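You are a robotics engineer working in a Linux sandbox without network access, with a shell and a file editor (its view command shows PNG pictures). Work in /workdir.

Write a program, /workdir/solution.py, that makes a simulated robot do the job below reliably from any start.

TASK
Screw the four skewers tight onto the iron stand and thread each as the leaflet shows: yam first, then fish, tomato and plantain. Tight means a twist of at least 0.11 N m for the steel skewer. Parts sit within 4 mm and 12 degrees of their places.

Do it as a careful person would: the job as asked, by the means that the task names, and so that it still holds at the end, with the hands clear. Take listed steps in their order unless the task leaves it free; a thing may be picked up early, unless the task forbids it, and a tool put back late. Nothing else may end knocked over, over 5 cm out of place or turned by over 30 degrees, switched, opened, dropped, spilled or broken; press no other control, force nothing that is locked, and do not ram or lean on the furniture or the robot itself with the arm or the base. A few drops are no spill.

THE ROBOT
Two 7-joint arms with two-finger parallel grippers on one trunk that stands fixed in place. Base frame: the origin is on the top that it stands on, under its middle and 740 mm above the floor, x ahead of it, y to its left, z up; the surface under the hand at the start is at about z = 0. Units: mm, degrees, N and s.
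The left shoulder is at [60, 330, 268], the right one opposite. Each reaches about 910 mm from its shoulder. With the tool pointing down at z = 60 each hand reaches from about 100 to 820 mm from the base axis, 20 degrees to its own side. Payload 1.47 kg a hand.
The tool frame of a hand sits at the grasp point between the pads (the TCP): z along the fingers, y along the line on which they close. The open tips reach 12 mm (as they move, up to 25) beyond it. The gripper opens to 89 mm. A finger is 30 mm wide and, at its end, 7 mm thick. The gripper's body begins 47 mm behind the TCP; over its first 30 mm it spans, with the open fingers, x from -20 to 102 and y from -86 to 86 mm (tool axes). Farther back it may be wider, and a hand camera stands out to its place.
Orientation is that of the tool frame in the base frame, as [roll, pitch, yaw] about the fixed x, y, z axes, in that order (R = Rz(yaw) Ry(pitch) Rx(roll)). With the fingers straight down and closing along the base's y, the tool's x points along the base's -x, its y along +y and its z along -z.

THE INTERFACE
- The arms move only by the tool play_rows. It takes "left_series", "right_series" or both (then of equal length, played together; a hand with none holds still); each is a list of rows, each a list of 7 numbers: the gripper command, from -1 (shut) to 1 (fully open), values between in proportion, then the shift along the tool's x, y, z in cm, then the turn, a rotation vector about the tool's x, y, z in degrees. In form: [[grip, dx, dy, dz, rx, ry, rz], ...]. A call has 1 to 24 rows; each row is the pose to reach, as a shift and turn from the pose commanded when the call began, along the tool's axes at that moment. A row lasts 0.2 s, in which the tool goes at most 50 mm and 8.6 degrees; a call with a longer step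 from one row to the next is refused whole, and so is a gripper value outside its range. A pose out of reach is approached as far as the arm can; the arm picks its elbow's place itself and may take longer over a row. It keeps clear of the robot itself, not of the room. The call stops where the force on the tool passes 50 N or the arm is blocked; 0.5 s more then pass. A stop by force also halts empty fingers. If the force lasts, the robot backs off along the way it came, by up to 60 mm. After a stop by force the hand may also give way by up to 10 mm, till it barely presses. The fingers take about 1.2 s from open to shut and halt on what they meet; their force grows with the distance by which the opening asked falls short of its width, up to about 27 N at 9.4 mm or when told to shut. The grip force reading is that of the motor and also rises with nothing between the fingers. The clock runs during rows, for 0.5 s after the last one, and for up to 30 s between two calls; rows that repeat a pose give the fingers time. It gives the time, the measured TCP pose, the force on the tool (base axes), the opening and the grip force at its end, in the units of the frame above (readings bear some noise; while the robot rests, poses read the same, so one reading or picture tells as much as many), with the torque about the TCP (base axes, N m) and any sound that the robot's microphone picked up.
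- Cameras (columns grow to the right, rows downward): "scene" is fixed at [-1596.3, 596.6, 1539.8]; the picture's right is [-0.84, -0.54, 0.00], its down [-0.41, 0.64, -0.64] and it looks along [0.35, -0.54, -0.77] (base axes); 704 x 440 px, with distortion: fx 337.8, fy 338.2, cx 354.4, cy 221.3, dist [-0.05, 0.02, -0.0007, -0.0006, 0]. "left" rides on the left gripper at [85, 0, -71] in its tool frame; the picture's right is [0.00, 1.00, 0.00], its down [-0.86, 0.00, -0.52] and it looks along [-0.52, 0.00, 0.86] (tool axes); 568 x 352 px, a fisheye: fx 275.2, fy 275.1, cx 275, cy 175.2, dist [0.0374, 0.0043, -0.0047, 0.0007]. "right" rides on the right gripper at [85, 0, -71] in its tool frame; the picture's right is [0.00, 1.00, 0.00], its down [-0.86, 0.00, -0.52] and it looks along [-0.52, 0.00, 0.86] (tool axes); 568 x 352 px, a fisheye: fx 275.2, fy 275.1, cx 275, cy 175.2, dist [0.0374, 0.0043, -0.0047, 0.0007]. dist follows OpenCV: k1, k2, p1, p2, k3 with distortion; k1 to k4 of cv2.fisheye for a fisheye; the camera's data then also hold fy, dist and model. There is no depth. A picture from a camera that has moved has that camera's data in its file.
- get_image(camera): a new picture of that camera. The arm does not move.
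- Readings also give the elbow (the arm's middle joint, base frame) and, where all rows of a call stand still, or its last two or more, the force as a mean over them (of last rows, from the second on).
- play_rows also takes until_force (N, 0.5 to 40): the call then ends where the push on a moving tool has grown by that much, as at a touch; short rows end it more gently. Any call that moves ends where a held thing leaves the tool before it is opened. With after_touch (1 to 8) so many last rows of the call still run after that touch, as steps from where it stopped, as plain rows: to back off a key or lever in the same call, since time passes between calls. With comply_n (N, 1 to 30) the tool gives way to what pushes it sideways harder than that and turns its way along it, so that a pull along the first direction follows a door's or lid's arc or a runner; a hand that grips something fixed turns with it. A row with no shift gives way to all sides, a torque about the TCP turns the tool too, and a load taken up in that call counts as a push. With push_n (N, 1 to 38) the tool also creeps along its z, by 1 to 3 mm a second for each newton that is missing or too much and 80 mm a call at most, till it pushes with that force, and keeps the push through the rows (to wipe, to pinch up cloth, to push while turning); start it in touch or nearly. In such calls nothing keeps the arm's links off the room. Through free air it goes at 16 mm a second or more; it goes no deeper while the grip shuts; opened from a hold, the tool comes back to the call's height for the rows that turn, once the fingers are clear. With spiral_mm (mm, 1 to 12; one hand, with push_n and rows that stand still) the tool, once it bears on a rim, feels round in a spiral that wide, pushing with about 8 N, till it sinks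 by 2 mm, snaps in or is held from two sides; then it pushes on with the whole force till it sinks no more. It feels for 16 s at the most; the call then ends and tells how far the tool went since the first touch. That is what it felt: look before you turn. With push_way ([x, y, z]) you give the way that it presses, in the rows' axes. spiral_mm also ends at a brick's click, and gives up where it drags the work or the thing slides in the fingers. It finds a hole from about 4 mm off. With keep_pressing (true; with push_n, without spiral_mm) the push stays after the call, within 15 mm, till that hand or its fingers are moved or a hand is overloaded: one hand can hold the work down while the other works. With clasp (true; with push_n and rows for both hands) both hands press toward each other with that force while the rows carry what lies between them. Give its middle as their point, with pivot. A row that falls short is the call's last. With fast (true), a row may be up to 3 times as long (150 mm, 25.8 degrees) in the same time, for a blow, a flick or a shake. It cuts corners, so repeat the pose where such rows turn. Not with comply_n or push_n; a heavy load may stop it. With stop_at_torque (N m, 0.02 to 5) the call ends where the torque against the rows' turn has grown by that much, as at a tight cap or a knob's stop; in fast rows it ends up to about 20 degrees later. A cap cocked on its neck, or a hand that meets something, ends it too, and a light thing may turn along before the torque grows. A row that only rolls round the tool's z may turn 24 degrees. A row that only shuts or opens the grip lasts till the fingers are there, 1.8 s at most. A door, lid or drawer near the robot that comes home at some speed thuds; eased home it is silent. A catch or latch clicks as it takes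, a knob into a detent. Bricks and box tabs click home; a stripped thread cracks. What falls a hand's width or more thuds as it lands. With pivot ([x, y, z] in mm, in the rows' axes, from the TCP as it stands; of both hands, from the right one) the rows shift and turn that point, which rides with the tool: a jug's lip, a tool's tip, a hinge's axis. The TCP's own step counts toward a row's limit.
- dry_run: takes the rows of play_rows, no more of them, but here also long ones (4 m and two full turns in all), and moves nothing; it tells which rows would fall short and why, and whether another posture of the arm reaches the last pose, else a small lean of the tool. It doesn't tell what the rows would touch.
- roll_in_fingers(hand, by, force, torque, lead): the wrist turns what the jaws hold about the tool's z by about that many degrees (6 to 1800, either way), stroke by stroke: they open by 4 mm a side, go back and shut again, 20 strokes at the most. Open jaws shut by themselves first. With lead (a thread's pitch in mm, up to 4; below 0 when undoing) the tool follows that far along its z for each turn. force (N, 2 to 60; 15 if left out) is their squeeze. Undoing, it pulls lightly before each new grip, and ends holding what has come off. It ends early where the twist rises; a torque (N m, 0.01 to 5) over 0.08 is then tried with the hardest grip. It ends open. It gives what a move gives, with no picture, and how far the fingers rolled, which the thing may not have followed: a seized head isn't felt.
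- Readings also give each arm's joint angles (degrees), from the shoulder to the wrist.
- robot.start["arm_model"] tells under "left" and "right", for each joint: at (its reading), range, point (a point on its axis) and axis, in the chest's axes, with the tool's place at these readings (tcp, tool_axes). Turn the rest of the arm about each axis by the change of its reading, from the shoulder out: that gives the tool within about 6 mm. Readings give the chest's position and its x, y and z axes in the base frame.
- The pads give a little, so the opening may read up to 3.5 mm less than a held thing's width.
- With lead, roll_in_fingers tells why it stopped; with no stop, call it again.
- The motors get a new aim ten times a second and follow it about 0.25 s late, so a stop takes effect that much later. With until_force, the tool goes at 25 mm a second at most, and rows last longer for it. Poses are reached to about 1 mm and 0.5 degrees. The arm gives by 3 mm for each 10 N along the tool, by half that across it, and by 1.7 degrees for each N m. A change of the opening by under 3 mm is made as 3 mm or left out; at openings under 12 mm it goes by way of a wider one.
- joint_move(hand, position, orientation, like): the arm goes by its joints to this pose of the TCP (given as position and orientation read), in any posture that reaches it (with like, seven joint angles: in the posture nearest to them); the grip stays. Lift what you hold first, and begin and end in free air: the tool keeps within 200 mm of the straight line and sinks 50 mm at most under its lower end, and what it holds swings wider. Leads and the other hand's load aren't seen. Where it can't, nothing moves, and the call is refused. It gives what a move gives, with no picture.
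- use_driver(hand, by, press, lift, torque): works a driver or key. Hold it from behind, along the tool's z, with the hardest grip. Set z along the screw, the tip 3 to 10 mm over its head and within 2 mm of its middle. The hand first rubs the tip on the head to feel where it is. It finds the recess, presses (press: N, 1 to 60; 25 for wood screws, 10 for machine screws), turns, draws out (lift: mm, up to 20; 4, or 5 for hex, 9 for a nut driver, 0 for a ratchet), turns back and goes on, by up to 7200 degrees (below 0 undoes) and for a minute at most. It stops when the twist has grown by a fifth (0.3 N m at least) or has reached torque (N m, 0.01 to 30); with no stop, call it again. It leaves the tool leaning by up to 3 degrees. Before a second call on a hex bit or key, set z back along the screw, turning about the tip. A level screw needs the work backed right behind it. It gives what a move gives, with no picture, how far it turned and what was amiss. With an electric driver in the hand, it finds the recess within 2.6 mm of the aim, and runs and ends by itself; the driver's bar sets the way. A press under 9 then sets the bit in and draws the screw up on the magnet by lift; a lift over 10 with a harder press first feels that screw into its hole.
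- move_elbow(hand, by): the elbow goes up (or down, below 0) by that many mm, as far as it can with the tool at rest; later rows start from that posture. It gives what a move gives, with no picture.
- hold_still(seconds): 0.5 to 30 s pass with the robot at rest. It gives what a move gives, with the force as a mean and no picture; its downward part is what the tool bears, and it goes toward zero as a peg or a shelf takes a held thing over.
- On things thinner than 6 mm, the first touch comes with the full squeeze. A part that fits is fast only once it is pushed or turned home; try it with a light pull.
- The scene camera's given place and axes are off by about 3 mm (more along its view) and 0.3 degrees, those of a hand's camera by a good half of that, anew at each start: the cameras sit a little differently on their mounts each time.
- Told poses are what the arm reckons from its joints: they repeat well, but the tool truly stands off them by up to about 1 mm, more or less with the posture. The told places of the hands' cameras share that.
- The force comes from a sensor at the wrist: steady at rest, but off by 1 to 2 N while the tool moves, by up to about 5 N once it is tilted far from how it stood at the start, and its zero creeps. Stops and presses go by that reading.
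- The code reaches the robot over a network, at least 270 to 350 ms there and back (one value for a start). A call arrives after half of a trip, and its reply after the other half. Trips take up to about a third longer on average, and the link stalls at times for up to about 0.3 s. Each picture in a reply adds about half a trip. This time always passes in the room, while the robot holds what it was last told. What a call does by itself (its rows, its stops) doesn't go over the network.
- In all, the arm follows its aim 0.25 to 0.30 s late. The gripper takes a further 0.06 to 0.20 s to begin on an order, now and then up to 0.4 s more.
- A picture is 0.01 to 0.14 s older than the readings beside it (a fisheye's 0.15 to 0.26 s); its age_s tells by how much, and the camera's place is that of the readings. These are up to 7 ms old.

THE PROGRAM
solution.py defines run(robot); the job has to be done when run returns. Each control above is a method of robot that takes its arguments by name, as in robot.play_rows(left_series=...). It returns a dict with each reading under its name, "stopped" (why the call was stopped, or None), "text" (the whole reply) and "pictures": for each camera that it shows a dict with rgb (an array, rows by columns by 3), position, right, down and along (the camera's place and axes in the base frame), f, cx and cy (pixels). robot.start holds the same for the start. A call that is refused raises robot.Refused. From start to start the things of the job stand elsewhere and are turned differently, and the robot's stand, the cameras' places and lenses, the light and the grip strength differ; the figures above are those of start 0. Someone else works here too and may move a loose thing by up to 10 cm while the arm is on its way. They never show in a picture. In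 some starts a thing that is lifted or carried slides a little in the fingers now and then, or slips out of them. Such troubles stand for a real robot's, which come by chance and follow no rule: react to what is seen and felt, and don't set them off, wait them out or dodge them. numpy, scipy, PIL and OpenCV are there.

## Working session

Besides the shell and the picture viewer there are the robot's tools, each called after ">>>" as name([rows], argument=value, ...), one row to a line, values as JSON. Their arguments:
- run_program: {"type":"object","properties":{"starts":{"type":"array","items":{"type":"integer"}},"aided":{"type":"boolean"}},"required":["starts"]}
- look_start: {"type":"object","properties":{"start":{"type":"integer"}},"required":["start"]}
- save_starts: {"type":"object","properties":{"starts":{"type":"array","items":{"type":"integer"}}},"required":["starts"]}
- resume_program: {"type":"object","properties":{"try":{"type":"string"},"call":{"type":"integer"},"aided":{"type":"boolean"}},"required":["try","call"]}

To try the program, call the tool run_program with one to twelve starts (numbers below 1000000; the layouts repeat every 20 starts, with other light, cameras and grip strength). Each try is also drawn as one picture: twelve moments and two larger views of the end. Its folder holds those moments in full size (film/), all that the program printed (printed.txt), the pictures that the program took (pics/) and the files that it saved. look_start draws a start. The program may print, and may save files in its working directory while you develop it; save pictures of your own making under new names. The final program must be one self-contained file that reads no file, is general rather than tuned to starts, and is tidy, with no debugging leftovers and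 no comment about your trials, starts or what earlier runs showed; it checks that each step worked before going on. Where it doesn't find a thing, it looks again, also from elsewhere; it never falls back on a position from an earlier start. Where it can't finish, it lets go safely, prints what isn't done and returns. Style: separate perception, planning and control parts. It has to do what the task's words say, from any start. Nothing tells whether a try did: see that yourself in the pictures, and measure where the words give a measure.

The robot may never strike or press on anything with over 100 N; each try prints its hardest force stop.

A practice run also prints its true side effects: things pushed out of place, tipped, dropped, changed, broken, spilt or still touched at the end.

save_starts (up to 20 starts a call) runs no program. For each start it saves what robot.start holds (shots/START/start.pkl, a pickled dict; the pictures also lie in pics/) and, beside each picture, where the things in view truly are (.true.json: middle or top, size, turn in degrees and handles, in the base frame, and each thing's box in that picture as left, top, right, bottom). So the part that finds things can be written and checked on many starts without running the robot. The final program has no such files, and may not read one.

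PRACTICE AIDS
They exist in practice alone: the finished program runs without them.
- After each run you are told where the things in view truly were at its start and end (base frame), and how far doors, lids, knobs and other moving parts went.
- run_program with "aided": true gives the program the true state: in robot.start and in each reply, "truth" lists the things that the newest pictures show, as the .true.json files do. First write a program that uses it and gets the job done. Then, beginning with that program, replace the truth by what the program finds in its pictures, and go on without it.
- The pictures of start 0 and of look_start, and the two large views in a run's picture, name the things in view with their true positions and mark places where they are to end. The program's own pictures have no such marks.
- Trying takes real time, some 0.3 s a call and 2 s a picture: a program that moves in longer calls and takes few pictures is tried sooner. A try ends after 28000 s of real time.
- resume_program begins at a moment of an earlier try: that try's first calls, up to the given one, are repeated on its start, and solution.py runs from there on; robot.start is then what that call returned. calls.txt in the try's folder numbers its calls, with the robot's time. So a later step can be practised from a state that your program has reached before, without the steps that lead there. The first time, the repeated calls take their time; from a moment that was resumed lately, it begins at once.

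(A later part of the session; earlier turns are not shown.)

```bash
cd /workdir; cat src/p5_hand.py; sed -n 1,330p src/p6_job.py
```

```text
# ======================================================================================
# Control
# ======================================================================================

FULL_OPENING = 89.0
ROWS_A_CALL = 24
EASY_POSTURE = [13, -21, 0, 123, 0, 78, -77]


class Setback(Exception):
    """A step went wrong in a way that another try may mend."""


class Hand:
    """One arm with its gripper and camera. It keeps the commanded pose, to which all rows refer."""

    def __init__(self, robot, side):
        self.robot, self.side = robot, side
        self.read(robot.start)
        self.opening = min(self.gap, FULL_OPENING)
        self.settled = True
        self.adopt_measured()
        picture = robot.start["pictures"][side]
        self.mount = Mount(self.axes.T @ (picture["position"] - self.position), camera_axes(picture) @ self.axes)

    def read(self, reply):
        def reading(name):
            return np.array(reply[f"{self.side}_{name}"], float)

        self.position, self.axes = reading("position"), turn("xyz", reading("orientation"))
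        self.force, self.moment, self.joints = reading("force"), reading("moment"), reading("joint angles")
        self.gap, self.squeeze = float(reading("finger_gap")), float(reading("finger_force"))

    def adopt_measured(self):
        """Take the measured pose for the commanded one, with its yaw counted as the wrist is wound."""
        upright = self.axes @ hand_axes(0.0)
        wound = middle_yaw(self.side, self.position) + np.sign(USUAL_YAW[self.side]) * self.joints[6]
        yaw = wound + wrap(bearing(upright[:2, 1]) - 90 - wound)
        self.aim = Pose(self.position, yaw, bearing([upright[2, 2], -upright[2, 0]]))
        self.aim_axes = self.axes

    def point(self, offset):
        """Where the readings put a point of the tool frame."""
        return self.position + self.axes @ offset

    def presses(self):
        return self.squeeze > 0.9 and self.gap > max(self.opening, 2.5)

    def holds(self):
        """Whether the fingers press on something. A reading that says no is checked by a second one."""
        if not self.presses():
            self.play([self.aim] * 2)
        return self.presses()

    def is_off_aim(self):
        twist = np.degrees(Rotation.from_matrix(self.aim_axes.T @ self.axes).magnitude())
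        return np.linalg.norm(self.position - self.aim.position) > 6 or twist > 4

    def rows(self, poses):
        grip = 2 * self.opening / FULL_OPENING - 1
        rows = [[grip, *self.aim_axes.T @ (pose.position - self.aim.position) / 10,
                 *Rotation.from_matrix(self.aim_axes.T @ pose.axes).as_rotvec(degrees=True)] for pose in poses]
        return {f"{self.side}_series": np.round(rows, 4).tolist()}

    def play(self, poses, touch=None):
        """Play one call of rows. Tells whether they ran to their end or were stopped by the touch asked for."""
        reply = self.robot.play_rows(**self.rows(poses), **({"until_force": touch} if touch else {}))
        self.read(reply)
        stop, last = reply["stopped"], poses[-1]
        self.settled = not stop and len(poses) > 1 and poses[-2] is last
        if stop and "as much as was asked" in stop:
            line = last.position - self.aim.position
            share = (self.position - self.aim.position) @ line / max(line @ line, 1e-6)
            self.aim = self.aim.towards(last, float(np.clip(share, 0, 1)))
            self.aim_axes = self.aim.axes
            return False
        self.aim, self.aim_axes = last, last.axes
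        if stop or "out of reach" in reply["text"]:
            self.adopt_measured()
            raise Setback(f"the {self.side} hand {stop or 'fell short of its pose'}")
        if self.is_off_aim():
            self.rest()
            if self.is_off_aim():
                self.adopt_measured()
                raise Setback(f"the {self.side} hand stands off its pose")
        return True

    def move(self, goal, pace=35.0, turn_pace=8.0, touch=None, settle=False):
        """Go straight to a pose. With touch (N), stop at a push that large. Tells whether the hand got there."""
        start = self.aim
        count = int(max(np.linalg.norm(goal.position - start.position) / pace,
                        np.hypot(goal.yaw - start.yaw, goal.lean - start.lean) / turn_pace)) + 1
        poses = [start.towards(goal, (row + 1) / count) for row in range(count)]
        poses += poses[-1:] * (2 * settle)
        return all(self.play(poses[row:row + ROWS_A_CALL], touch) for row in range(0, len(poses), ROWS_A_CALL))

    def shift(self, vector, **manner):
        return self.move(self.aim.shifted(vector), **manner)

    def to_height(self, z, **manner):
        return self.move(self.aim.at_height(z), **manner)

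    def rise(self, z=TRAVEL_HEIGHT, **manner):
        if self.aim.position[2] < z - 1:
            self.to_height(z, **manner)

    def travel(self, goal, opening=None, height=TRAVEL_HEIGHT):
        """Up, across above the skewers' tips, and down."""
        if apart(goal.position, self.aim.position) > 4 or abs(goal.yaw - self.aim.yaw) > 6:
            self.rise(height)
            self.lift_elbow()
        self.opening = opening or self.opening
        if goal.position[2] < min(height, self.aim.position[2]) - 1:
            self.move(goal.at_height(min(height, self.aim.position[2])))
        self.move(goal, settle=True)

    def roll(self, degrees, shift):
        """Turn the upright hand round its own axis; the yaw grows by these degrees."""
        self.move(Pose(self.aim.position + shift, self.aim.yaw + degrees), turn_pace=23.0)

    def rest(self):
        if not self.settled:
            self.play([self.aim] * 2)

    def set_opening(self, opening):
        self.opening = opening
        self.play([self.aim])

    def trim(self, offset, place, tolerance=0.5):
        """Bring a point of the tool frame over a place, as closely as the joints allow."""
        for _ in range(3):
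            self.rest()
            error = place[:2] - self.point(offset)[:2]
            if np.linalg.norm(error) < tolerance:
                return
            self.shift(at(0.8 * error, 0.0), settle=True)

    def look(self):
        self.rest()
        picture = self.robot.get_image(camera=self.side)["pictures"][self.side]
        return View(picture, self.position, self.gap, self.mount)

    def look_from(self, pose, **way):
        self.travel(pose, **way)
        return self.look()

    def lift_elbow(self):
        """The elbow creeps sideways as the arm works; bring it back up before a joint runs out of range."""
        if abs(self.joints[2]) > 40 and abs(self.joints[1]) > 15:
            self.read(self.robot.move_elbow(hand=self.side, by=200))
            self.settled = False

    def untangle(self):
        """Bring an arm whose shoulder, elbow or wrist has swung over back into the usual posture."""
        if abs(self.joints[1]) > 80 or abs(self.joints[2]) > 90 or abs(self.joints[4]) > 100:
            with suppress(Setback):
                self.rise(260.0)
            goal = Pose(at((420.0, 0.75 * SHOULDERS[self.side][1]), 320.0), USUAL_YAW[self.side])
            self.read(self.robot.joint_move(hand=self.side, position=goal.position.tolist(),
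                                            orientation=[180.0, 0.0, -goal.yaw], like=EASY_POSTURE))
            self.aim, self.aim_axes, self.settled = goal, goal.axes, False

    def twist_about(self, place):
        """The torque on the tool about the upright axis through a place."""
        return self.moment[2] + np.cross(self.position - at(place, 0.0), self.force)[2] / 1000


# ======================================================================================
# The job
# ======================================================================================

TRIES, SPIN_STROKES = 5, 6
TIGHT, SURELY_TIGHT = 0.11, 0.18
ASKEW, SURELY_SQUARE = 12.0, 7.0
ENGAGED, THREADED = BOSS_TOP + 5.5, 18.0
LOWEST_OVER_SKEWER = MOUNTED_TIP - 43.0
# The room under the hand for a carried skewer, even one that has slid down to the ends of the pads.
DANGLE = SKEWER_LENGTH + PAD_CORNER[2] + 6

SURVEY_HEIGHT = 240.0
SURVEY_PLACES = {"left": [(330, 160), (330, 30)], "right": [(330, -390), (330, -270), (330, -110)]}
SECOND_SURVEY_PLACES = {"left": [(450, 310), (270, 250), (270, 120), (270, -10), (360, 60)],
                        "right": [(300, -480), (280, -350), (280, -220), (360, -300)]}
FALLEN_SURVEY_POSES = [Pose(np.array([x, y, SURVEY_HEIGHT]), yaw) for x, y, yaw in (
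    (380, 30, 90), (330, 20, 180), (330, 160, 180), (380, 180, 90), (480, 300, 120))]
PARKING = {"left": Pose(np.array([330.0, 350.0, 260.0]), 90.0), "right": Pose(np.array([330.0, -520.0, 260.0]), -90.0)}


def ground_in_sight(view):
    """The middle of the ground that a camera sees past the fingers."""
    return view.from_tool(np.array([-20.0, 0.0, 0.0]))[:2]


def kind_of(thing):
    return getattr(thing, "food", Skewer)


def merged(things):
    """One of each thing that several views show: of the kind that most of them tell, the one seen best."""
    things, kept = sorted(things, key=lambda thing: -thing.quality), []
    while things:
        same = [thing for thing in things if apart(thing.place, things[0].place) < 16]
        kinds = [kind_of(thing) for thing in same]
        kept.append(max(same, key=lambda thing: kinds.count(kind_of(thing))))
        things = [thing for thing in things if thing not in same]
    return kept


def nearest(things, place, within):
    return min((thing for thing in things if apart(thing.place, place) < within),
               key=lambda thing: apart(thing.place, place), default=None)


class Job:
    def __init__(self, robot):
        self.hands = {side: Hand(robot, side) for side in SHOULDERS}
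        self.stands = {}
        self.loose = []
        self.pale = {}
        self.trays = {}
        self.stacks = [None] * 4
        self.twists = [0.0] * 4
        self.spins = {}
        self.refused = []
        self.not_confirmed = []
        self.taken_at = {}
        self.free_places = []
        self.upset = False

    # ---- what is known -----------------------------------------------------------------

    def stack_tops(self):
        return [None if stack is None else BOSS_TOP + FOOT_HEIGHT + sum(food.height for food in stack)
                for stack in self.stacks]

    def posts(self, hand, but=None):
        return posts_of_stand(self.stands[hand.side], self.stack_tops()) + [
            post for thing in self.loose if thing is not but for post in posts_of(thing)]

    def all_of(self, kind):
        return [thing for thing in self.loose if kind_of(thing) is kind]

    def side_of(self, place):
        return "left" if place[1] > self.stands["right"].centre[1] else "right"

    def use(self, side):
        """The hand of this side, with the other one out of its way."""
        self.park(self.hands[OTHER_SIDE[side]])
        self.hands[side].untangle()
        return self.hands[side]

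    def park(self, hand):
        if apart(hand.aim.position, PARKING[hand.side].position) > 5:
            hand.travel(PARKING[hand.side], height=SURVEY_HEIGHT)

    # ---- looking -----------------------------------------------------------------------

    def survey_views(self, hand, again=False):
        places, yaw = (SECOND_SURVEY_PLACES, 0.0) if again else (SURVEY_PLACES, USUAL_YAW[hand.side])
        poses = [Pose(at(place, SURVEY_HEIGHT), reachable_yaw(hand.side, place, yaw)) for place in places[hand.side]]
        return [hand.look_from(pose, opening=FULL_OPENING) for pose in poses]

    def things_in(self, view, near, reach, side):
        """The loose things that a view shows round a place. A faint piece counts only beside a plain one."""
        found = find_pieces(view, near, reach, self.pale[side])
        plain = [thing for thing in found + self.loose if thing.quality > PLAIN_PIECE]
        found = [piece for piece in found if nearest(plain, piece.place, 80)]
        if None in self.stacks:
            found += find_standing_skewers(view, steel_on_tray(view), near, reach)
            if apart(near, STANDING_PLACE) < reach:
                found += find_standing_skewers(view, steel_on_wood(view), STANDING_PLACE, 25)
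        centre = self.stands[side].centre
        return [on_its_floor(view, thing, self.trays.get(self.side_of(thing.place)))
                for thing in found if apart(thing.place, centre) > RIM_RADIUS + 5]

    def take_stock(self, side, views):
        """Replace what is known of the loose things on one side of the stand by what these views show."""
        found = merged(thing for view in views for thing in self.things_in(view, ground_in_sight(view), 220, side))
        self.loose = [thing for thing in self.loose if self.side_of(thing.place) != side]
        self.loose += [thing for thing in found if self.side_of(thing.place) == side and not self.is_mirage(thing)]

    def is_mirage(self, thing):
        """Whether closer looks have twice failed to show such a thing at this place."""
        return sum(kind_of(other) is kind_of(thing) and apart(other.place, thing.place) < 6
                   for other in self.not_confirmed) >= 2

    def survey(self, side, again=False):
        hand = self.use(side)
        self.take_stock(side, self.survey_views(hand) + (self.survey_views(hand, True) if again else []))

    def find_stand(self, hand, views):
        for again in (False, True):
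            views = self.survey_views(hand, True) if again else views
            for view in reversed(views):
                centre = locate_stand(view, ground_in_sight(view), 180.0)
                if centre is not None:
                    return centre
        raise Setback("the stand is nowhere to be seen")

    def calibrate(self, hand, near):
        """Measure the camera's seat on the hand, and the stand as this hand reckons it."""
        usual = USUAL_YAW[hand.side]
        for low in (130.0, 150.0, 170.0):
            stations = ((low + 90, usual), (low, 1.94 * usual), (low, usual), (low, 0.0))
            views = [hand.look_from(Pose(at(near, z), yaw), height=z) for z, yaw in stations]
            fit = fit_camera_mount(views, near)
            if fit is not None:
                hand.mount.error, centre = fit
                hand.mount.cast = colour_cast(views, centre)
                self.stands[hand.side] = Stand(centre, stand_yaw(views, centre, 0.0, 45.0, self.stack_tops())[0])
                return
            near = self.find_stand(hand, views)
        raise Setback(f"the {hand.side} camera shows no clear rim of the stand")

    def first_look(self):
        for hand in self.hands.values():
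            hand.untangle()
        views, centre = {}, None
        for side in ("right", "left"):
            hand = self.use(side)
            views[side] = self.survey_views(hand)
            centre = self.find_stand(hand, views[side]) if centre is None else centre
            self.calibrate(hand, centre)
            for view in views[side]:
                view.correct(hand.mount.error)
                view.balance(hand.mount.cast)

        def fishiness(side):
            """Fish is the pinker of the pale foods; where colours are washed out, it is the one by the tomatoes."""
            self.pale[side] = YAM
            self.take_stock(side, views[side])
            pale, tomatoes = ([piece for piece in self.all_of(food) if self.side_of(piece.place) == side]
                              for food in (YAM, TOMATO))
            return np.median([piece.pinkness for piece in pale] or [0]) + 0.025 * min(len(tomatoes), 4)

        self.pale[max(views, key=fishiness)] = FISH
        for side in views:
            self.take_stock(side, views[side])
        if any(len(self.all_of(kind)) != 4 for kind in (Skewer, *LAYERS)):
            for side in views:
                self.survey(side, again=True)
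        for side in views:
            places = [thing.place for thing in self.loose if self.side_of(thing.place) == side]
            self.trays[side] = cv2.boxPoints(cv2.minAreaRect(np.float32(places))) if places else None

    def sight_stand(self, hand, height=TRAVEL_HEIGHT):
        """Measure the stand afresh from over its middle, following it if it has moved, and see which studs are bare."""
        stand = self.stands[hand.side]
        before = stand.centre
        for attempt in range(4):
            above = at(stand.centre, height + 20 * attempt)
            views = [hand.look_from(Pose(above, share * USUAL_YAW[hand.side]), height=height) for share in (0.2, 1.0)]
            centres = [centre for centre in (locate_stand(view, stand.centre, 130.0) for view in views)
                       if centre is not None]
            if not centres:
                continue
            moved, stand.centre = apart(np.mean(centres, 0), stand.centre), np.mean(centres, 0)
            if moved < 10 and len(centres) == 2:
                for index in range(4):
                    if self.twists[index] < TIGHT and not self.stacks[index]:
                        self.stacks[index] = [] if bears_skewer(views, stand, index) else None
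                # Over the tomatoes too little of the rods shows to better the turn of a stand that hasn't moved.
                if apart(stand.centre, before) > 2.5 or not all(TOMATO in (stack or ()) for stack in self.stacks):
                    stand.yaw = stand_yaw(views, stand.centre, stand.yaw, 44.0, self.stack_tops())[0]
                return
        raise Setback("the stand doesn't show clearly")

    def stand_is_in_place(self, hand, view):
        stand = self.stands[hand.side]
        centre = locate_stand(view, stand.centre)
        return centre is not None and apart(centre, stand.centre) < 2.0

    def confirm(self, hand, thing):
        """Look at a thing from above it. Tells whether it is still there; if not, the side is surveyed again."""
        found = self.things_in(hand.look(), thing.place, 90, hand.side)
        self.loose += [other for other in found if nearest(self.loose, other.place, 16) is None]
        match = nearest([other for other in found if kind_of(other) is kind_of(thing)], thing.place, 6)
        if match is None:
            print("A part is no longer where it was seen; looking for it again.")
            self.not_confirmed.append(thing)
            self.survey(hand.side)
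            return False
        vars(thing).update(vars(match))
        return True

    # ---- a skewer that has fallen over --------------------------------------------------

    def fallen_in(self, view, near, reach):
        """The fallen skewers that a view shows round the tray, or where they are stood up."""
        def possible(place):
            if apart(place, self.stands["left"].centre) < RIM_RADIUS or nearest(self.loose, place, 20):
                return False
            return beyond(self.trays["left"], place) < 60 or apart(place, (LAYING_PLACE + STANDING_PLACE) / 2) < 90

        return [fallen for fallen in find_fallen_skewers(view, near, reach) if possible(fallen.place)]

    def sight_fallen(self, hand, guess):
        """Look closely along a skewer that is thought to lie there; gives it, or None."""
        pose = Pose(at(guess.place, 165.0), yaws_along(hand.side, guess)[0])
        found = self.fallen_in(hand.look_from(pose, opening=FULL_OPENING), guess.place, 30)
        return next((fallen for fallen in merged(found) if fallen.quality > 0.6), None)

    def find_fallen(self, hand):
        views = [hand.look_from(pose, opening=FULL_OPENING) for pose in FALLEN_SURVEY_POSES]
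        found = [fallen for view in views for fallen in self.fallen_in(view, ground_in_sight(view), 200)]
        for guess in merged(found)[:4]:
            fallen = self.sight_fallen(hand, guess)
            if fallen is not None and fallen_grips(hand.side, fallen, self.posts(hand)):
                return fallen
        self.not_confirmed.clear()
        raise Setback("no loose skewer is in sight with room for the fingers round it")

    def close_on_fallen(self, hand, pose, opening):
        """Feel down round a fallen skewer and grip it. Tells whether the hand got low enough and holds it."""
        hand.travel(pose.shifted(45.0 * UP), opening=opening)
        hand.move(pose, pace=4, touch=3.0)
        if hand.position[2] > pose.position[2] + 11:
            return False
        hand.shift(1.2 * UP)
        hand.set_opening(0.0)
        self.taken_at[hand.side] = hand.aim
        return hand.holds()

    def lay_ready(self, hand, fallen):
        """Carry a fallen skewer to the laying place; gives it as it then lies."""
        for grip in fallen_grips(hand.side, fallen, self.posts(hand)):
            if self.close_on_fallen(hand, grip.pose, grip.opening):
                goal = laying_pose(hand.side, fallen, grip.pose)
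                hand.travel(goal.shifted(30.0 * UP))
                self.set_down(hand, goal)
                laid = self.sight_fallen(hand, Fallen(LAYING_PLACE, LAYING_YAW, 0.0))
                if laid is None:
                    raise Setback("the fallen skewer doesn't show where it was laid")
                return laid
            hand.set_opening(grip.opening)
        raise Setback("the fingers find no hold on the fallen skewer")

    def raise_fallen(self, hand):
        """Take a fallen skewer with the hand leaning one way and stand it up with the hand leaning the other."""
        fallen = self.find_fallen(hand)
        print("A skewer has fallen over; standing it up again.")
        if apart(fallen.place, LAYING_PLACE) > 25 or abs(wrap(fallen.yaw - LAYING_YAW)) > 30:
            fallen = self.lay_ready(hand, fallen)
        if not self.close_on_fallen(hand, raising_pose(fallen), ROD_OPENING):
            raise Setback("the fingers missed the fallen skewer's rod")
        underside = at(fallen.place - FOOT_HEIGHT / 2 * heading(fallen.yaw), FOOT_RADIUS + 1.5)
        foot = hand.axes.T @ (underside - hand.position)
        goal = pose_putting(foot, at(STANDING_PLACE, 0.0), LAYING_YAW, RAISING_LEAN - 90 - LYING_SLOPE)
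        hand.shift(60.0 * UP)
        hand.move(goal.shifted(30.0 * UP), settle=True)
        self.set_down(hand, goal.shifted(-5.0 * UP))
        hand.untangle()
        self.loose.append(Skewer(STANDING_PLACE, 0.0, floor=0.0))

    # ---- skewers -----------------------------------------------------------------------

    def take_skewer(self, hand):
        """Grip the skewer nearest to the stand by its rod. Gives the tool offset of its foot's underside."""
        for _ in range(2 * TRIES):
            if not self.all_of(Skewer):
                self.survey(hand.side, again=True)
            if not self.all_of(Skewer):
                self.raise_fallen(hand)
            skewer = nearest(self.all_of(Skewer), self.stands[hand.side].centre, np.inf)
            pose = rod_grip_pose(hand.side, skewer, self.posts(hand, but=skewer))
            hand.travel(pose.at_height(175.0), opening=ROD_OPENING)
            if self.confirm(hand, skewer):
                return self.grip_rod(hand, skewer)
        raise Setback("no skewer stays where it was seen")

    def grip_rod(self, hand, skewer):
        hand.move(Pose(at(skewer.place, 165.0), hand.aim.yaw))
        if not hand.to_height(skewer.floor + ROD_GRIP_HEIGHT, pace=5, touch=4.0):
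            raise Setback("the fingers met something on their way down to a skewer")
        hand.trim(np.zeros(3), skewer.place, 0.7)
        hand.set_opening(0.0)
        view = hand.look()
        if not hand.holds():
            self.not_confirmed.append(skewer)
            raise Setback("the fingers missed the skewer")
        self.loose.remove(skewer)
        self.taken_at[hand.side] = hand.aim
        foot_top = skewer.floor + FOOT_HEIGHT
        centre, quality = fit_disc(view, steel_on_tray(view), skewer.place, foot_top, FOOT_RADIUS, 0.25)
        place = (centre + skewer.place) / 2 if quality > 0.5 else skewer.place
        return view.to_tool(at(place, skewer.floor)) * [1, 0, 1]

    def feel_down(self, hand, foot, place):
        """Lower a held skewer at a place till it goes no farther; gives the height of its foot there."""
        hand.rise(STUD_TOP + 11 + foot[2], pace=3)
        if not hand.move(pose_putting(foot, at(place, STUD_TOP + 10), hand.aim.yaw), pace=5, touch=4.0, settle=True):
            return hand.point(foot)[2]
        hand.trim(foot, place)
        for _ in range(3):
            before = hand.point(foot)[2]
            hand.to_height(BOSS_TOP - 2 + foot[2], pace=2, touch=2.5)
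            if hand.point(foot)[2] < ENGAGED or hand.point(foot)[2] > before - 0.7:
```

```bash
cd /workdir; sed -n 331,740p src/p6_job.py
```

```text
                break
        if not hand.holds():
            raise Setback("the skewer slipped out of the fingers")
        if hand.point(foot)[2] < BOSS_TOP - 1:
            raise Setback("there is no stud under the skewer's foot")
        return hand.point(foot)[2]

    def seat_skewer(self, hand, index, foot):
        """Carry a held skewer to a stud and set its foot over the thread."""
        stand = self.stands[hand.side]

        def over_stud():
            return pose_putting(foot, at(stand.stud(index), 0.0), USUAL_YAW[hand.side]).at_height(STUD_TOP + DANGLE)

        in_the_way = clear_height(hand.position, stand.stud(index), self.posts(hand), 20.0)
        view = hand.look_from(over_stud(), height=max(in_the_way, STUD_TOP) + DANGLE)
        if not hand.holds():
            raise Setback("the skewer slipped out of the fingers")
        if not self.stand_is_in_place(hand, view):
            self.sight_stand(hand, MOUNTED_TIP + DANGLE)
            hand.travel(over_stud(), height=MOUNTED_TIP + DANGLE)
        stud = stand.stud(index)
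        lowest = self.feel_down(hand, foot, stud)
        if lowest < ENGAGED:
            return
        # Well off the stud's middle the foot rests on its top, which shows how far the rod has slid in the fingers.
        foot = foot + [0, 0, lowest - ENGAGED]
        foot = foot + [0, 0, self.feel_down(hand, foot, stud + (6.0, 0.0)) - STUD_TOP]
        if not any(self.feel_down(hand, foot, stud + 1.2 * nudge) < ENGAGED for nudge in NUDGES):
            raise Setback("the skewer's foot doesn't go over the stud")

    def spin_down(self, hand, index):
        """Run a seated skewer down its thread by the rod, yielding to its side forces between the strokes."""
        stud = self.stands[hand.side].stud(index)
        if hand.holds():
            stud = (stud + hand.position[:2]) / 2
            hand.set_opening(16.0)
            del self.taken_at[hand.side]
        else:
            hand.travel(Pose(at(stud, 175.0), USUAL_YAW[hand.side]), opening=16.0)
        if not hand.move(Pose(at(stud, MOUNTED_TIP - 31), USUAL_YAW[hand.side]), pace=5, touch=4.0):
            hand.to_height(max(hand.aim.position[2], MOUNTED_TIP - 31) + 3)
        free = hand.force
        hand.roll(middle_yaw(hand.side, stud) + 130 - hand.aim.yaw, np.zeros(3))
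        for stroke in range(SPIN_STROKES):
            hand.set_opening(0.0)
            if not hand.holds():
                raise Setback("the skewer isn't between the fingers")
            push = hand.force - free
            hand.roll(-260.0, np.zeros(3))
            push = np.clip(push + hand.force - free, -8, 8)
            hand.set_opening(16.0)
            back = 260.0 if stroke < SPIN_STROKES - 1 else USUAL_YAW[hand.side] - hand.aim.yaw
            hand.roll(back, at(0.15 * push, -0.5))

    def turn_foot(self, hand, stud, steps):
        """One tightening stroke with a fresh grip on the foot; gives the greatest twist that it met."""
        start = hand.twist_about(stud)
        hand.set_opening(0.0)
        if hand.gap < 2 * FOOT_RADIUS - 5:
            raise Setback("the fingers missed the skewer's foot")
        twists = []
        for step in steps:
            turned = pose_putting(PAD_CORNER, hand.aim.point(PAD_CORNER), hand.aim.yaw - step, FOOT_LEAN)
            hand.move(turned, turn_pace=2.5)
            twists.append(hand.twist_about(stud))
        hand.set_opening(FOOT_OPENING)
        zeros = start + (hand.twist_about(stud) - start) * np.cumsum(steps) / sum(steps)
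        return float(np.max(twists - zeros))

    def tighten(self, hand, index):
        """The rod is too thin to carry the twist, so the leaning hand takes the foot. Gives the twist reached."""
        stud = self.stands[hand.side].stud(index)
        others = [post for post in self.posts(hand)[1:] if apart(post, stud) > 5]
        yaw = foot_grip_yaw(stud, others)
        hand.rise(185.0)
        hand.lift_elbow()
        hand.opening = FOOT_OPENING
        hand.move(foot_grip_pose(stud, yaw, 165.0))
        hand.move(foot_grip_pose(stud, yaw, 45.0), pace=20)
        twists = []
        try:
            for grip in range(8):
                loose = max(twists, default=0.0) < 0.06 and grip != 1
                # The pads bite better at some angles on the knurled foot, so each grip starts at another.
                start = foot_grip_pose(stud, yaw if loose else yaw - 8 * (-grip % 3))
                if not hand.move(start, pace=5, touch=None if grip else 6.0):
                    raise Setback("the hand met something on its way to the skewer's foot")
                hand.trim(PAD_CORNER, stud, 0.8)
                twists.append(self.turn_foot(hand, stud, [FOOT_STROKE] if loose else [4.0] * 3))
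                if grip and max(twists[1:]) >= SURELY_TIGHT or grip == 3 and max(twists) < 0.06:
                    break
        finally:
            hand.set_opening(FOOT_OPENING)
            hand.shift(150.0 * UP)
            hand.move(Pose(at(stud, 200.0), USUAL_YAW[hand.side]))
        return max(twists)

    def mount(self, index):
        hand = self.use("left")
        self.sight_stand(hand)
        if self.stacks[index] is None:
            self.seat_skewer(hand, index, self.take_skewer(hand))
            self.stacks[index] = []
        self.spin_down(hand, index)
        self.twists[index] = self.tighten(hand, index)
        if self.twists[index] < TIGHT:
            raise Setback(f"the skewer takes only {self.twists[index]:.2f} N m")

    # ---- food --------------------------------------------------------------------------

    def grips_on(self, hand, pieces):
        """The ways to take one of these pieces, the best first."""
        for brush in (0.0, BRUSH):
            grips = [grip for piece in pieces
                     for grip in piece_grips(hand.side, piece, self.posts(hand, but=piece), brush)
                     if not any(grip.pose.is_like(pose) for pose in self.refused)]
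            if grips:
                return sorted(grips, key=lambda grip: -grip.merit)
        return []

    def crowding(self, food):
        """The other pieces that lie close to a piece of this food."""
        return [thing for thing in self.loose if kind_of(thing) not in (Skewer, food)
                and nearest(self.all_of(food), thing.place, FINGER_ROOM)]

    def approach_piece(self, food):
        """Bring a hand over the piece of this food that is best to take, or else over one that is in its way."""
        for _ in range(2 * TRIES):
            if not self.all_of(food):
                for side in SHOULDERS:
                    self.survey(side, again=True)
            if not self.all_of(food):
                self.not_confirmed.clear()
                raise Setback(f"no loose {food.name} is in sight")
            hand = self.use(self.side_of(self.all_of(food)[0].place))
            grips = self.grips_on(hand, self.all_of(food)) or self.grips_on(hand, self.crowding(food))
            if not grips:
                break
            planned = grips[0]
            hand.travel(planned.pose.shifted(64.0 * UP), opening=planned.opening)
            if self.confirm(hand, planned.thing):
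                for grip in self.grips_on(hand, [planned.thing]):
                    if grip.pose.is_like(planned.pose):
                        return hand, grip
        raise Setback(f"the hand finds no way to take a piece of {food.name}")

    def close_gently(self, hand, food):
        """Close in steps till the pads press with a few newtons, which leaves no dent."""
        opening = food.gentle_opening + food.wider_by
        while opening > food.gentle_opening - 2:
            if hand.opening - opening < 3:  # The fingers make no smaller step.
                hand.set_opening(food.width + 4)
            hand.set_opening(opening)
            if hand.squeeze > 3.0:
                return
            opening = opening - 0.75 if hand.presses() else min(opening - 0.75, food.gentle_opening)
        raise Setback(f"the fingers closed on no {food.name}")

    def grip_piece(self, hand, grip):
        """Go down round a piece and close the fingers on it."""
        piece, low = grip.thing, grip.pose.position[2]
        hand.opening = grip.opening
        self.refused.append(grip.pose)
        hand.move(grip.pose.shifted(32.0 * UP), settle=True)
        hand.trim(PAD_MIDDLE, piece.place, 1.0)
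        if not hand.to_height(low, pace=5, touch=4.0):
            if hand.position[2] > low + 8:
                raise Setback(f"the fingers met something on their way down to the {piece.food.name}")
            hand.shift(1.5 * UP)
        self.refused.pop()
        self.close_gently(hand, piece.food)
        self.loose.remove(piece)
        self.taken_at[hand.side] = hand.aim

    def hole_in_hand(self, hand, piece):
        """The tool offset of the middle of a gripped piece's top."""
        view, top = hand.look(), piece.floor + piece.food.height
        expected = view.from_tool(view.to_tool(at(piece.place, top)) * [1, 0, 1])
        hole, quality = fit_hole(view, expected, top)
        if quality < 0.55:
            raise Setback(f"the hole of the gripped {piece.food.name} doesn't show")
        place = (hole + piece.place) / 2 if apart(hole, expected) < 2 else hole
        return view.to_tool(at(place, top)) * [1, 0, 1]

    def set_down(self, hand, pose):
        """Lower what the hand holds till it stands or the hand is at this pose, and let go."""
        hand.move(pose.shifted(-1.0 * UP), pace=4, touch=3.0)
        hand.set_opening(hand.gap + 14)
        del self.taken_at[hand.side]
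        hand.rise()

    def move_aside(self, hand, grip):
        """Move a piece that is in the way, or that only a leaning hand can take, to a place where another one lay."""
        piece = grip.thing
        places = [place for place in self.free_places if nearest(self.loose, place, FINGER_ROOM) is None
                  and self.side_of(place) == hand.side and apart(place, SHOULDERS[hand.side]) > 225]
        if not places:
            raise Setback(f"there is no free place for the {piece.food.name}")
        place = min(places, key=lambda place: apart(place, piece.place))
        self.grip_piece(hand, grip)
        goal = hand.aim.shifted(at(place - piece.place, TRAY_FLOOR - piece.floor))
        hand.travel(goal.shifted(40.0 * UP), height=goal.position[2] + 40)
        self.set_down(hand, goal)
        self.loose.append(replace(piece, place=place, floor=TRAY_FLOOR))

    def take_piece(self, food):
        """Grip a piece of this food with an upright hand; gives the hand and the tool offset of the piece's top."""
        for _ in range(TRIES):
            hand, grip = self.approach_piece(food)
            if grip.pose.lean or grip.thing.food is not food:
                self.move_aside(hand, grip)
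                continue
            self.grip_piece(hand, grip)
            if grip.thing.floor == TRAY_FLOOR:
                self.free_places.append(grip.thing.place)
            return hand, self.hole_in_hand(hand, grip.thing)
        raise Setback(f"no piece of {food.name} comes free")

    def carry_to_skewer(self, hand, index, food, hole):
        """Bring a held piece over a skewer; gives the tool offset of the piece's top as it then sits."""
        stand = self.stands[hand.side]
        yaw = threading_yaw(hand.side, stand, index, hand.aim.yaw)
        view = hand.look_from(pose_putting(hole, at(stand.stud(index), 0.0), yaw).at_height(TRAVEL_HEIGHT))
        if not hand.holds():
            raise Setback(f"the {food.name} slipped out of the fingers")
        if not self.stand_is_in_place(hand, view):
            self.sight_stand(hand)
            yaw = threading_yaw(hand.side, stand, index, yaw)
            hand.travel(pose_putting(hole, at(stand.stud(index), 0.0), yaw).at_height(TRAVEL_HEIGHT))
        return hole + (slide_of_held(view, hole, (0, 4, 8, 12)) or 0.0) * UP

    def lower_over_tip(self, hand, food, hole, release):
        """Lower a held piece. Tells whether the tip went into its hole; one that misses pushes the piece up."""
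        free = hand.force
        for _ in range(10):
            if hand.to_height(release, pace=5, touch=2.5):
                return True
            slide = slide_of_held(hand.look(), hole, (0, -4))
            push, depth = hand.force - free, MOUNTED_TIP + food.height - hand.point(hole)[2] + (slide or 0.0)
            if depth < THREADED and (slide is None or slide < -2.5) or depth >= THREADED and push[2] > 1.5:
                break
            # The piece tilts away from the tip's side, which shifts its hole in the picture as a slide would.
            hand.shift(at(np.clip(0.4 * push[:2] - 0.5 * (slide or 0.0) * hand.axes[:2, 0], -1.5, 1.5), 0.0))
        return depth >= THREADED

    def slip_on(self, hand, index, food, hole):
        """Feel for the skewer's tip with a held piece, and lower it round the rod as far as the hand can follow."""
        stand, yaw, underside = self.stands[hand.side], hand.aim.yaw, hole + food.height * UP
        release = max(LOWEST_OVER_SKEWER, self.stack_tops()[index] + 1.5 + underside[2])
        for nudge in NUDGES:
            place = stand.stud(index) + 2.5 * hand.axes[:2, :2] @ nudge
            hand.move(pose_putting(underside, at(place, MOUNTED_TIP + 8), yaw), pace=15, settle=True)
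            hand.trim(underside, place, 0.7)
            if self.lower_over_tip(hand, food, hole, release):
                return
            hand.rise(MOUNTED_TIP + 8 + underside[2])
            slide = slide_of_held(hand.look(), hole, (0, -4, -8))
            if slide is None or hole[2] + slide < -10:
                break
            hole = hole + slide * UP
        raise Setback(f"the {food.name} doesn't go over the skewer's tip")

    def sits_on_skewer(self, hand, index, food):
        stud, top = self.stands[hand.side].stud(index), self.stack_tops()[index] + food.height
        poses = hand.aim.at_height(TRAVEL_HEIGHT), Pose(at(stud, TRAVEL_HEIGHT), 0.2 * USUAL_YAW[hand.side])
        return any(shows_on_skewer(hand.look_from(pose), food, stud, top) > 0.62 for pose in poses)

    def thread(self, index, food):
        hand, hole = self.take_piece(food)
        hole = self.carry_to_skewer(hand, index, food, hole)
        try:
            self.slip_on(hand, index, food, hole)
        except Setback:
            if hand.holds():  # A piece that has slipped out over the tip may still have gone down the rod.
                raise
        if food.square:
            hand.set_opening(hand.gap + 3)  # It slides down between the pads, which keep it from spinning.
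        hand.set_opening(food.width + 9)
        del self.taken_at[hand.side]
        if not self.sits_on_skewer(hand, index, food):
            raise Setback(f"the {food.name} doesn't show on its skewer")
        self.stacks[index].append(food)

    def sight_spin(self, hand, index):
        """Measure how far the square piece on top of a stack is turned from the sides of the stand."""
        stand, food = self.stands[hand.side], self.stacks[index][-1]
        yaw = threading_yaw(hand.side, stand, index, hand.aim.yaw)
        view = hand.look_from(Pose(at(stand.stud(index), TRAVEL_HEIGHT), yaw))
        spin = wrap(turn_on_skewer(view, food, stand.stud(index), self.stack_tops()[index]) - stand.yaw, 90)
        self.spins[index, food] = spin
        return spin

    def turn_back(self, hand, index, spin):
        """Take the top piece of a stack as it sits, and turn it square to the stand."""
        food, top = self.stacks[index][-1], self.stack_tops()[index]
        start, end = (turning_pose(hand.side, self.stands[hand.side], index, top, turned) for turned in (spin, 0.0))
        opening = food.width + food.wider_by + 8
        hand.travel(start.at_height(MOUNTED_TIP + 35), opening=opening)
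        if not hand.move(start, pace=5, touch=4.0):
            raise Setback(f"the hand met something on its way down to the threaded {food.name}")
        hand.trim(TURNING_HOLD, self.stands[hand.side].stud(index), 0.7)
        self.close_gently(hand, food)
        hand.move(Pose(hand.aim.position + end.position - start.position, end.yaw, end.lean), turn_pace=3, settle=True)
        hand.set_opening(opening)
        hand.rise(pace=20)

    def square_up(self, index):
        """Turn back a square piece that has spun on its way down the rod."""
        top = self.stack_tops()[index]
        hand = self.use(max(SHOULDERS, key=lambda side: ease(side, turning_pose(side, self.stands[side], index, top))))
        self.sight_stand(hand)
        spin = self.sight_spin(hand, index)
        for _ in range(3):
            if abs(spin) < SURELY_SQUARE:
                return
            self.turn_back(hand, index, spin)
            spin = self.sight_spin(hand, index)

    # ---- the whole ---------------------------------------------------------------------

    def free_hands(self):
        """Put what a hand still holds back where it was taken, open the fingers and lift the hands."""
        for hand in self.hands.values():
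            if hand.position[2] > TRAVEL_HEIGHT - 20:
                hand.untangle()
            pose = self.taken_at.get(hand.side)
            if pose is not None and hand.holds():
                hand.travel(pose.shifted(60.0 * UP), height=MOUNTED_TIP + DANGLE)
                self.set_down(hand, pose)
            self.taken_at.pop(hand.side, None)
            if hand.aim.position[2] < TRAVEL_HEIGHT:
                hand.set_opening(max(hand.opening, hand.gap + 10 * hand.holds()))
                with suppress(Setback):  # A stretched arm gets no higher till its hand is upright.
                    hand.rise()
                hand.move(Pose(at(hand.aim.position, TRAVEL_HEIGHT), hand.aim.yaw))

    def persist(self, step, *arguments):
        """Try a step till it works, looking round afresh after each setback. Tells whether it worked."""
        for _ in range(TRIES):
            try:
                if self.upset:
                    self.free_hands()
                    for side in self.pale:
                        self.survey(side)
                self.upset = False
                step(*arguments)
                return True
            except Setback as setback:
                print(f"Setback: {setback}.")
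                self.upset = True
        return False

    def thread_layer(self, food):
        below = list(LAYERS[:LAYERS.index(food)])
        side = self.side_of(self.all_of(food)[0].place) if self.all_of(food) else "left"
        self.persist(lambda: self.sight_stand(self.use(side)))
        for index in MOUNTING_ORDER:
            if self.stacks[index] == below and self.persist(self.thread, index, food) and food.square:
                self.persist(lambda: self.sight_spin(self.use(side), index))
        for index in MOUNTING_ORDER:
            if abs(self.spins.get((index, food), 0.0)) > SURELY_SQUARE:
                self.persist(self.square_up, index)

    def work(self):
        if not self.persist(self.first_look):
            return
        for index in MOUNTING_ORDER:
            self.persist(self.mount, index)
        for food in LAYERS:
            self.thread_layer(food)

    def leave(self):
        self.free_hands()
        for hand in self.hands.values():
            self.park(hand)

    def undone(self):
        for number, index in enumerate(MOUNTING_ORDER, 1):
            stack = self.stacks[index]
            if stack is None:
                yield f"skewer {number} is not on the stand and bears no food"
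                continue
            if self.twists[index] < TIGHT:
                yield f"skewer {number} is not tight"
            for food in stack:
                if abs(self.spins.get((index, food), 0.0)) > ASKEW:
                    yield f"the {food.name} on skewer {number} sits askew"
            if len(stack) < len(LAYERS):
                yield f"skewer {number} lacks " + ", ".join(food.name for food in LAYERS[len(stack):])


def run(robot):
    job = Job(robot)
    for part in (job.work, job.leave):
        try:
            part()
        except (Setback, robot.Refused) as trouble:
            print(f"Stopped: {trouble}.")
    undone = list(job.undone())
    twists = ", ".join(f"{job.twists[index]:.2f}" for index in MOUNTING_ORDER)
    print("Not done: " + "; ".join(undone) + "." if undone else f"Done. The skewers took {twists} N m.")
```

```bash
cd /workdir; sed -n 100,113p runs/066_start558/log.txt | cut -c1-420; sed -n 150,160p runs/066_start558/log.txt | cut -c1-420; cat dev/rv.py; ls runs/066_start558/pics | grep png | awk -F_ '$1>=470 && $1<=500' | tr '\n' ' '
```

```text
 922.3 #460 sits_on_skewer (left, 0, yam) -> True 
 924.4 #462 sight_spin (left, 0) -> 0.75 true yam  0
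 937.9 #468 sight_stand (right) -> None [ 314.9 -179.4] -2.00 err [-0.1 -0.4] 0.0
 943.7 #471 confirm (right, fish@[ 421.4 -361.6]/3 q1.55) -> True 
 952.0 #475 step 29.9 gap 29.9 sq 0.0
 953.7 #476 step 26.7 gap 28.8 sq 3.5
 953.7 #476 grip_piece (right, Grip(fish@[ 421.4 -361.6]/3 q1.55 -87 lean 0 open 43)) -> None pos [ 420.9 -362.4   30.6] F [-0.4  0.  -1.1] gap 28.8 sq 3.5 q [  19    4  -23  151    4   25 -101]
 955.0 #478 hole_in_hand (right, fish@[ 421.4 -361.6]/3 q1.55) -> [0.9 0.  5.6] pos [ 420.9 -362.4   30.6] F [-0.5 -0.1 -0.8] gap 28.8 sq 2.9 q [  19    4  -23  151    4   25 -101]
 957.6 #479 STOP stopped in row 5 (right hand): the held thing left the tool; the commanded pose is now the measured one
 957.6 #479 PRINT Setback: the right hand stopped in row 5 (right hand): the held thing left the tool; the commanded pose is now the measured one.
 966.6 #486 survey (right) -> None 11: (fish@[ 247.2 -361.6]/0 q1.32, fish@[ 305.2 -361.6]/0 q1.55, fish@[ 363.3 -361.9]/-3 q1.55, plantain@[321.8 152.7]/0 q1.90, plantain@[321.9  36.9]/0 q1.93, plantain@[322.1  95.1]/0 q1.94, plantain@[322.4 -21.4]/0 q1.93, tomato@[ 247.2 -427.3]/0 q1.92, tomato@[ 305.3 -427.9]/0 q1.94, tomato@[ 363.3 -428. ]/0 q1.96, tomato@[ 420.9 -428.2]/0 q1.92)
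 977.2 #491 survey (left) -> None 11: (fish@[ 247.2 -361.6]/0 q1.32, fish@[ 305.2 -361.6]/0 q1.55, fish@[ 363.3 -361.9]/-3 q1.55, plantain@[322.7  95. ]/0 q1.94, plantain@[322.9 153.3]/0 q1.87, plantain@[323.1  36.7]/0 q1.84, plantain@[323.1 -21.7]/0 q1.91, tomato@[ 247.2 -427.3]/0 q1.92, tomato@[ 305.3 -427.9]/0 q1.94, tomato@[ 363.3 -428. ]/0 q1.96, tomato@[ 420.9 -428.2]/0 q1.92)
 985.4 #495 confirm (right, fish@[ 363.6 -361.6]/-3 q1.49) -> True 
 991.1 #498 step 29.9 gap 29.9 sq 0.1
1126.0 #580 survey (left) -> None 8: (plantain@[322.8  37.3]/0 q1.92, plantain@[322.8 152.4]/0 q1.90, plantain@[323.1  94.9]/0 q1.93, plantain@[323.1 -21.1]/0 q1.92, tomato@[ 247.2 -427.3]/0 q1.92, tomato@[ 305.3 -427.9]/0 q1.94, tomato@[ 363.3 -428. ]/0 q1.96, tomato@[ 420.9 -428.2]/0 q1.92)
1132.4 #582 move_elbow right [ -30.  -29.   -4.  138.   -2.   70. -123.] [330.0, -519.8, 260.6]
1132.4 #582 TEXT right hand out of reach, approached as far as the arm can: row 1
1142.1 #589 move_elbow right [  6. -28.  29. 138.  14.  68. -64.] [330.0, -110.1, 239.8]
1142.1 #589 TEXT right hand out of reach, approached as far as the arm can: row 1
1153.8 #597 survey (right) -> None 8: (plantain@[322.8  37.3]/0 q1.92, plantain@[322.8 152.4]/0 q1.90, plantain@[323.1  94.9]/0 q1.93, plantain@[323.1 -21.1]/0 q1.92, tomato@[ 247.5 -427.8]/0 q1.97, tomato@[ 305.5 -428. ]/0 q1.97, tomato@[ 362.7 -427.6]/0 q1.96, tomato@[ 420.6 -427.9]/0 q1.93)
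1153.8 #597 PRINT Setback: no loose fish is in sight.
1163.6 #603 survey (right) -> None 8: (plantain@[322.8  37.3]/0 q1.92, plantain@[322.8 152.4]/0 q1.90, plantain@[323.1  94.9]/0 q1.93, plantain@[323.1 -21.1]/0 q1.92, tomato@[ 247.3 -427.6]/0 q1.92, tomato@[ 305.1 -427.8]/0 q1.93, tomato@[ 363.1 -428.1]/0 q1.96, tomato@[ 421.2 -428.4]/0 q1.95)
1173.3 #608 survey (left) -> None 8: (plantain@[322.7  94.9]/0 q1.94, plantain@[322.7 153.2]/0 q1.86, plantain@[322.9  37.1]/0 q1.84, plantain@[323.1 -21.1]/0 q1.91, tomato@[ 247.3 -427.6]/0 q1.92, tomato@[ 305.1 -427.8]/0 q1.93, tomato@[ 363.1 -428.1]/0 q1.96, tomato@[ 421.2 -428.4]/0 q1.95)
1175.5 #609 move_elbow left [ 11. -16.  34. 129.  10.  65. -50.] [328.6, 30.1, 240.2]
1175.5 #609 TEXT left hand out of reach, approached as far as the arm can: row 1
"""views of runs made with the harness"""
import sys, os, glob, json, numpy as np, cv2, functools
sys.path.insert(0, '/workdir/dev')
src = ''.join(open(f).read() for f in sorted(glob.glob('/workdir/src/p*.py')))
open('/workdir/dev/_all.py', 'w').write(src)
from _all import *
np.set_printoptions(suppress=True, precision=2, linewidth=200, legacy='1.25')
@functools.cache
def meta(d):
    if not d.startswith('/'): d = glob.glob('/workdir/runs/' + d)[-1]
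    M = json.load(open(d + '/meta.json'))
    F = sorted([f for f in glob.glob(d + '/pics/*.png') if not os.path.basename(f).startswith('000')], key=lambda f: int(os.path.basename(f).split('_')[0]))
    F = F[-len(M):] if len(F) > len(M) else F
    for m, f in zip(M, F):
        m['file'] = f; m['run'] = d; m['p'] = np.array(m['p']); m['R'] = np.array(m['R'])
        m['err'] = np.array([k for k in M if k['side'] == m['side']][-1]['mount'][2])
    return M[:len(F)]
@functools.cache
def castof(run, side):
    V = [mkview(m, False) for m in meta(run) if m['side'] == side and m.get('tag') == 'calibrate'][:4]
    c = locate_stand(V[2], V[2].tcp[:2], 25.) if len(V) > 2 else None
    return np.zeros(3, np.float32) if c is None else colour_cast(V, c)
def mkview(m, cast=True):
    d = json.load(open(m['file'][:-4] + '.json')); d['rgb'] = cv2.imread(m['file'])[:, :, ::-1]
    v = View(d, m['p'], m['gap'], Mount(np.array(m['mount'][0]), np.array(m['mount'][1]), m['err'])); v.rgb = d['rgb'].astype(np.float32)
    if cast: v.balance(castof(m['run'], m['side']))
    return v
def atcall(d, n): return min(meta(d), key=lambda m: abs(m['n'] - n))
def tr(m, n): return [t for t in m['truth'] if n in t['name']]
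def save(name, ims, cols, scale=1):
    h = max(i.shape[0] for i in ims); w = max(i.shape[1] for i in ims)
    ims = [np.pad(np.clip(i if i.ndim == 3 else np.dstack([i] * 3), 0, 255).astype(np.uint8), ((0, h - i.shape[0] + 1), (0, w - i.shape[1] + 1), (0, 0))) for i in ims]
    while len(ims) % cols: ims.append(np.zeros_like(ims[0]))
    im = np.vstack([np.hstack(ims[i:i + cols]) for i in range(0, len(ims), cols)])
    cv2.imwrite('/workdir/pics/' + name, cv2.resize(im, None, fx=scale, fy=scale, interpolation=cv2.INTER_CUBIC if scale > 1 else cv2.INTER_AREA)[:, :, ::-1])
if __name__ == '__main__':
    ims = []
    for a in sys.argv[1:]:
        d, ns = a.split(':')
        for n in ns.split(','): m = atcall(d, int(n)); print(m['file'], m['tag'], m['p']); ims.append(cv2.imread(m['file'])[:, :, ::-1])
    save('a.png', ims, 2 if len(ims) < 5 else 3)
474_left.png 476_left.png 480_left.png 485_left.png 488_left.png 495_left.png 497_left.png 500_left.png 
```

```bash
cd /workdir; python3 dev/rv.py 066_start558:471,478,482,484
```

```text
/workdir/runs/066_start558/pics/526_right.png confirm [ 420.3 -362.2   94.8]
/workdir/runs/066_start558/pics/533_right.png hole_in_hand [ 420.9 -362.4   30.6]
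/workdir/runs/066_start558/pics/538_right.png survey_views [ 330.1 -389.6  240.4]
/workdir/runs/066_start558/pics/540_right.png survey_views [ 330.  -269.7  240.1]
```

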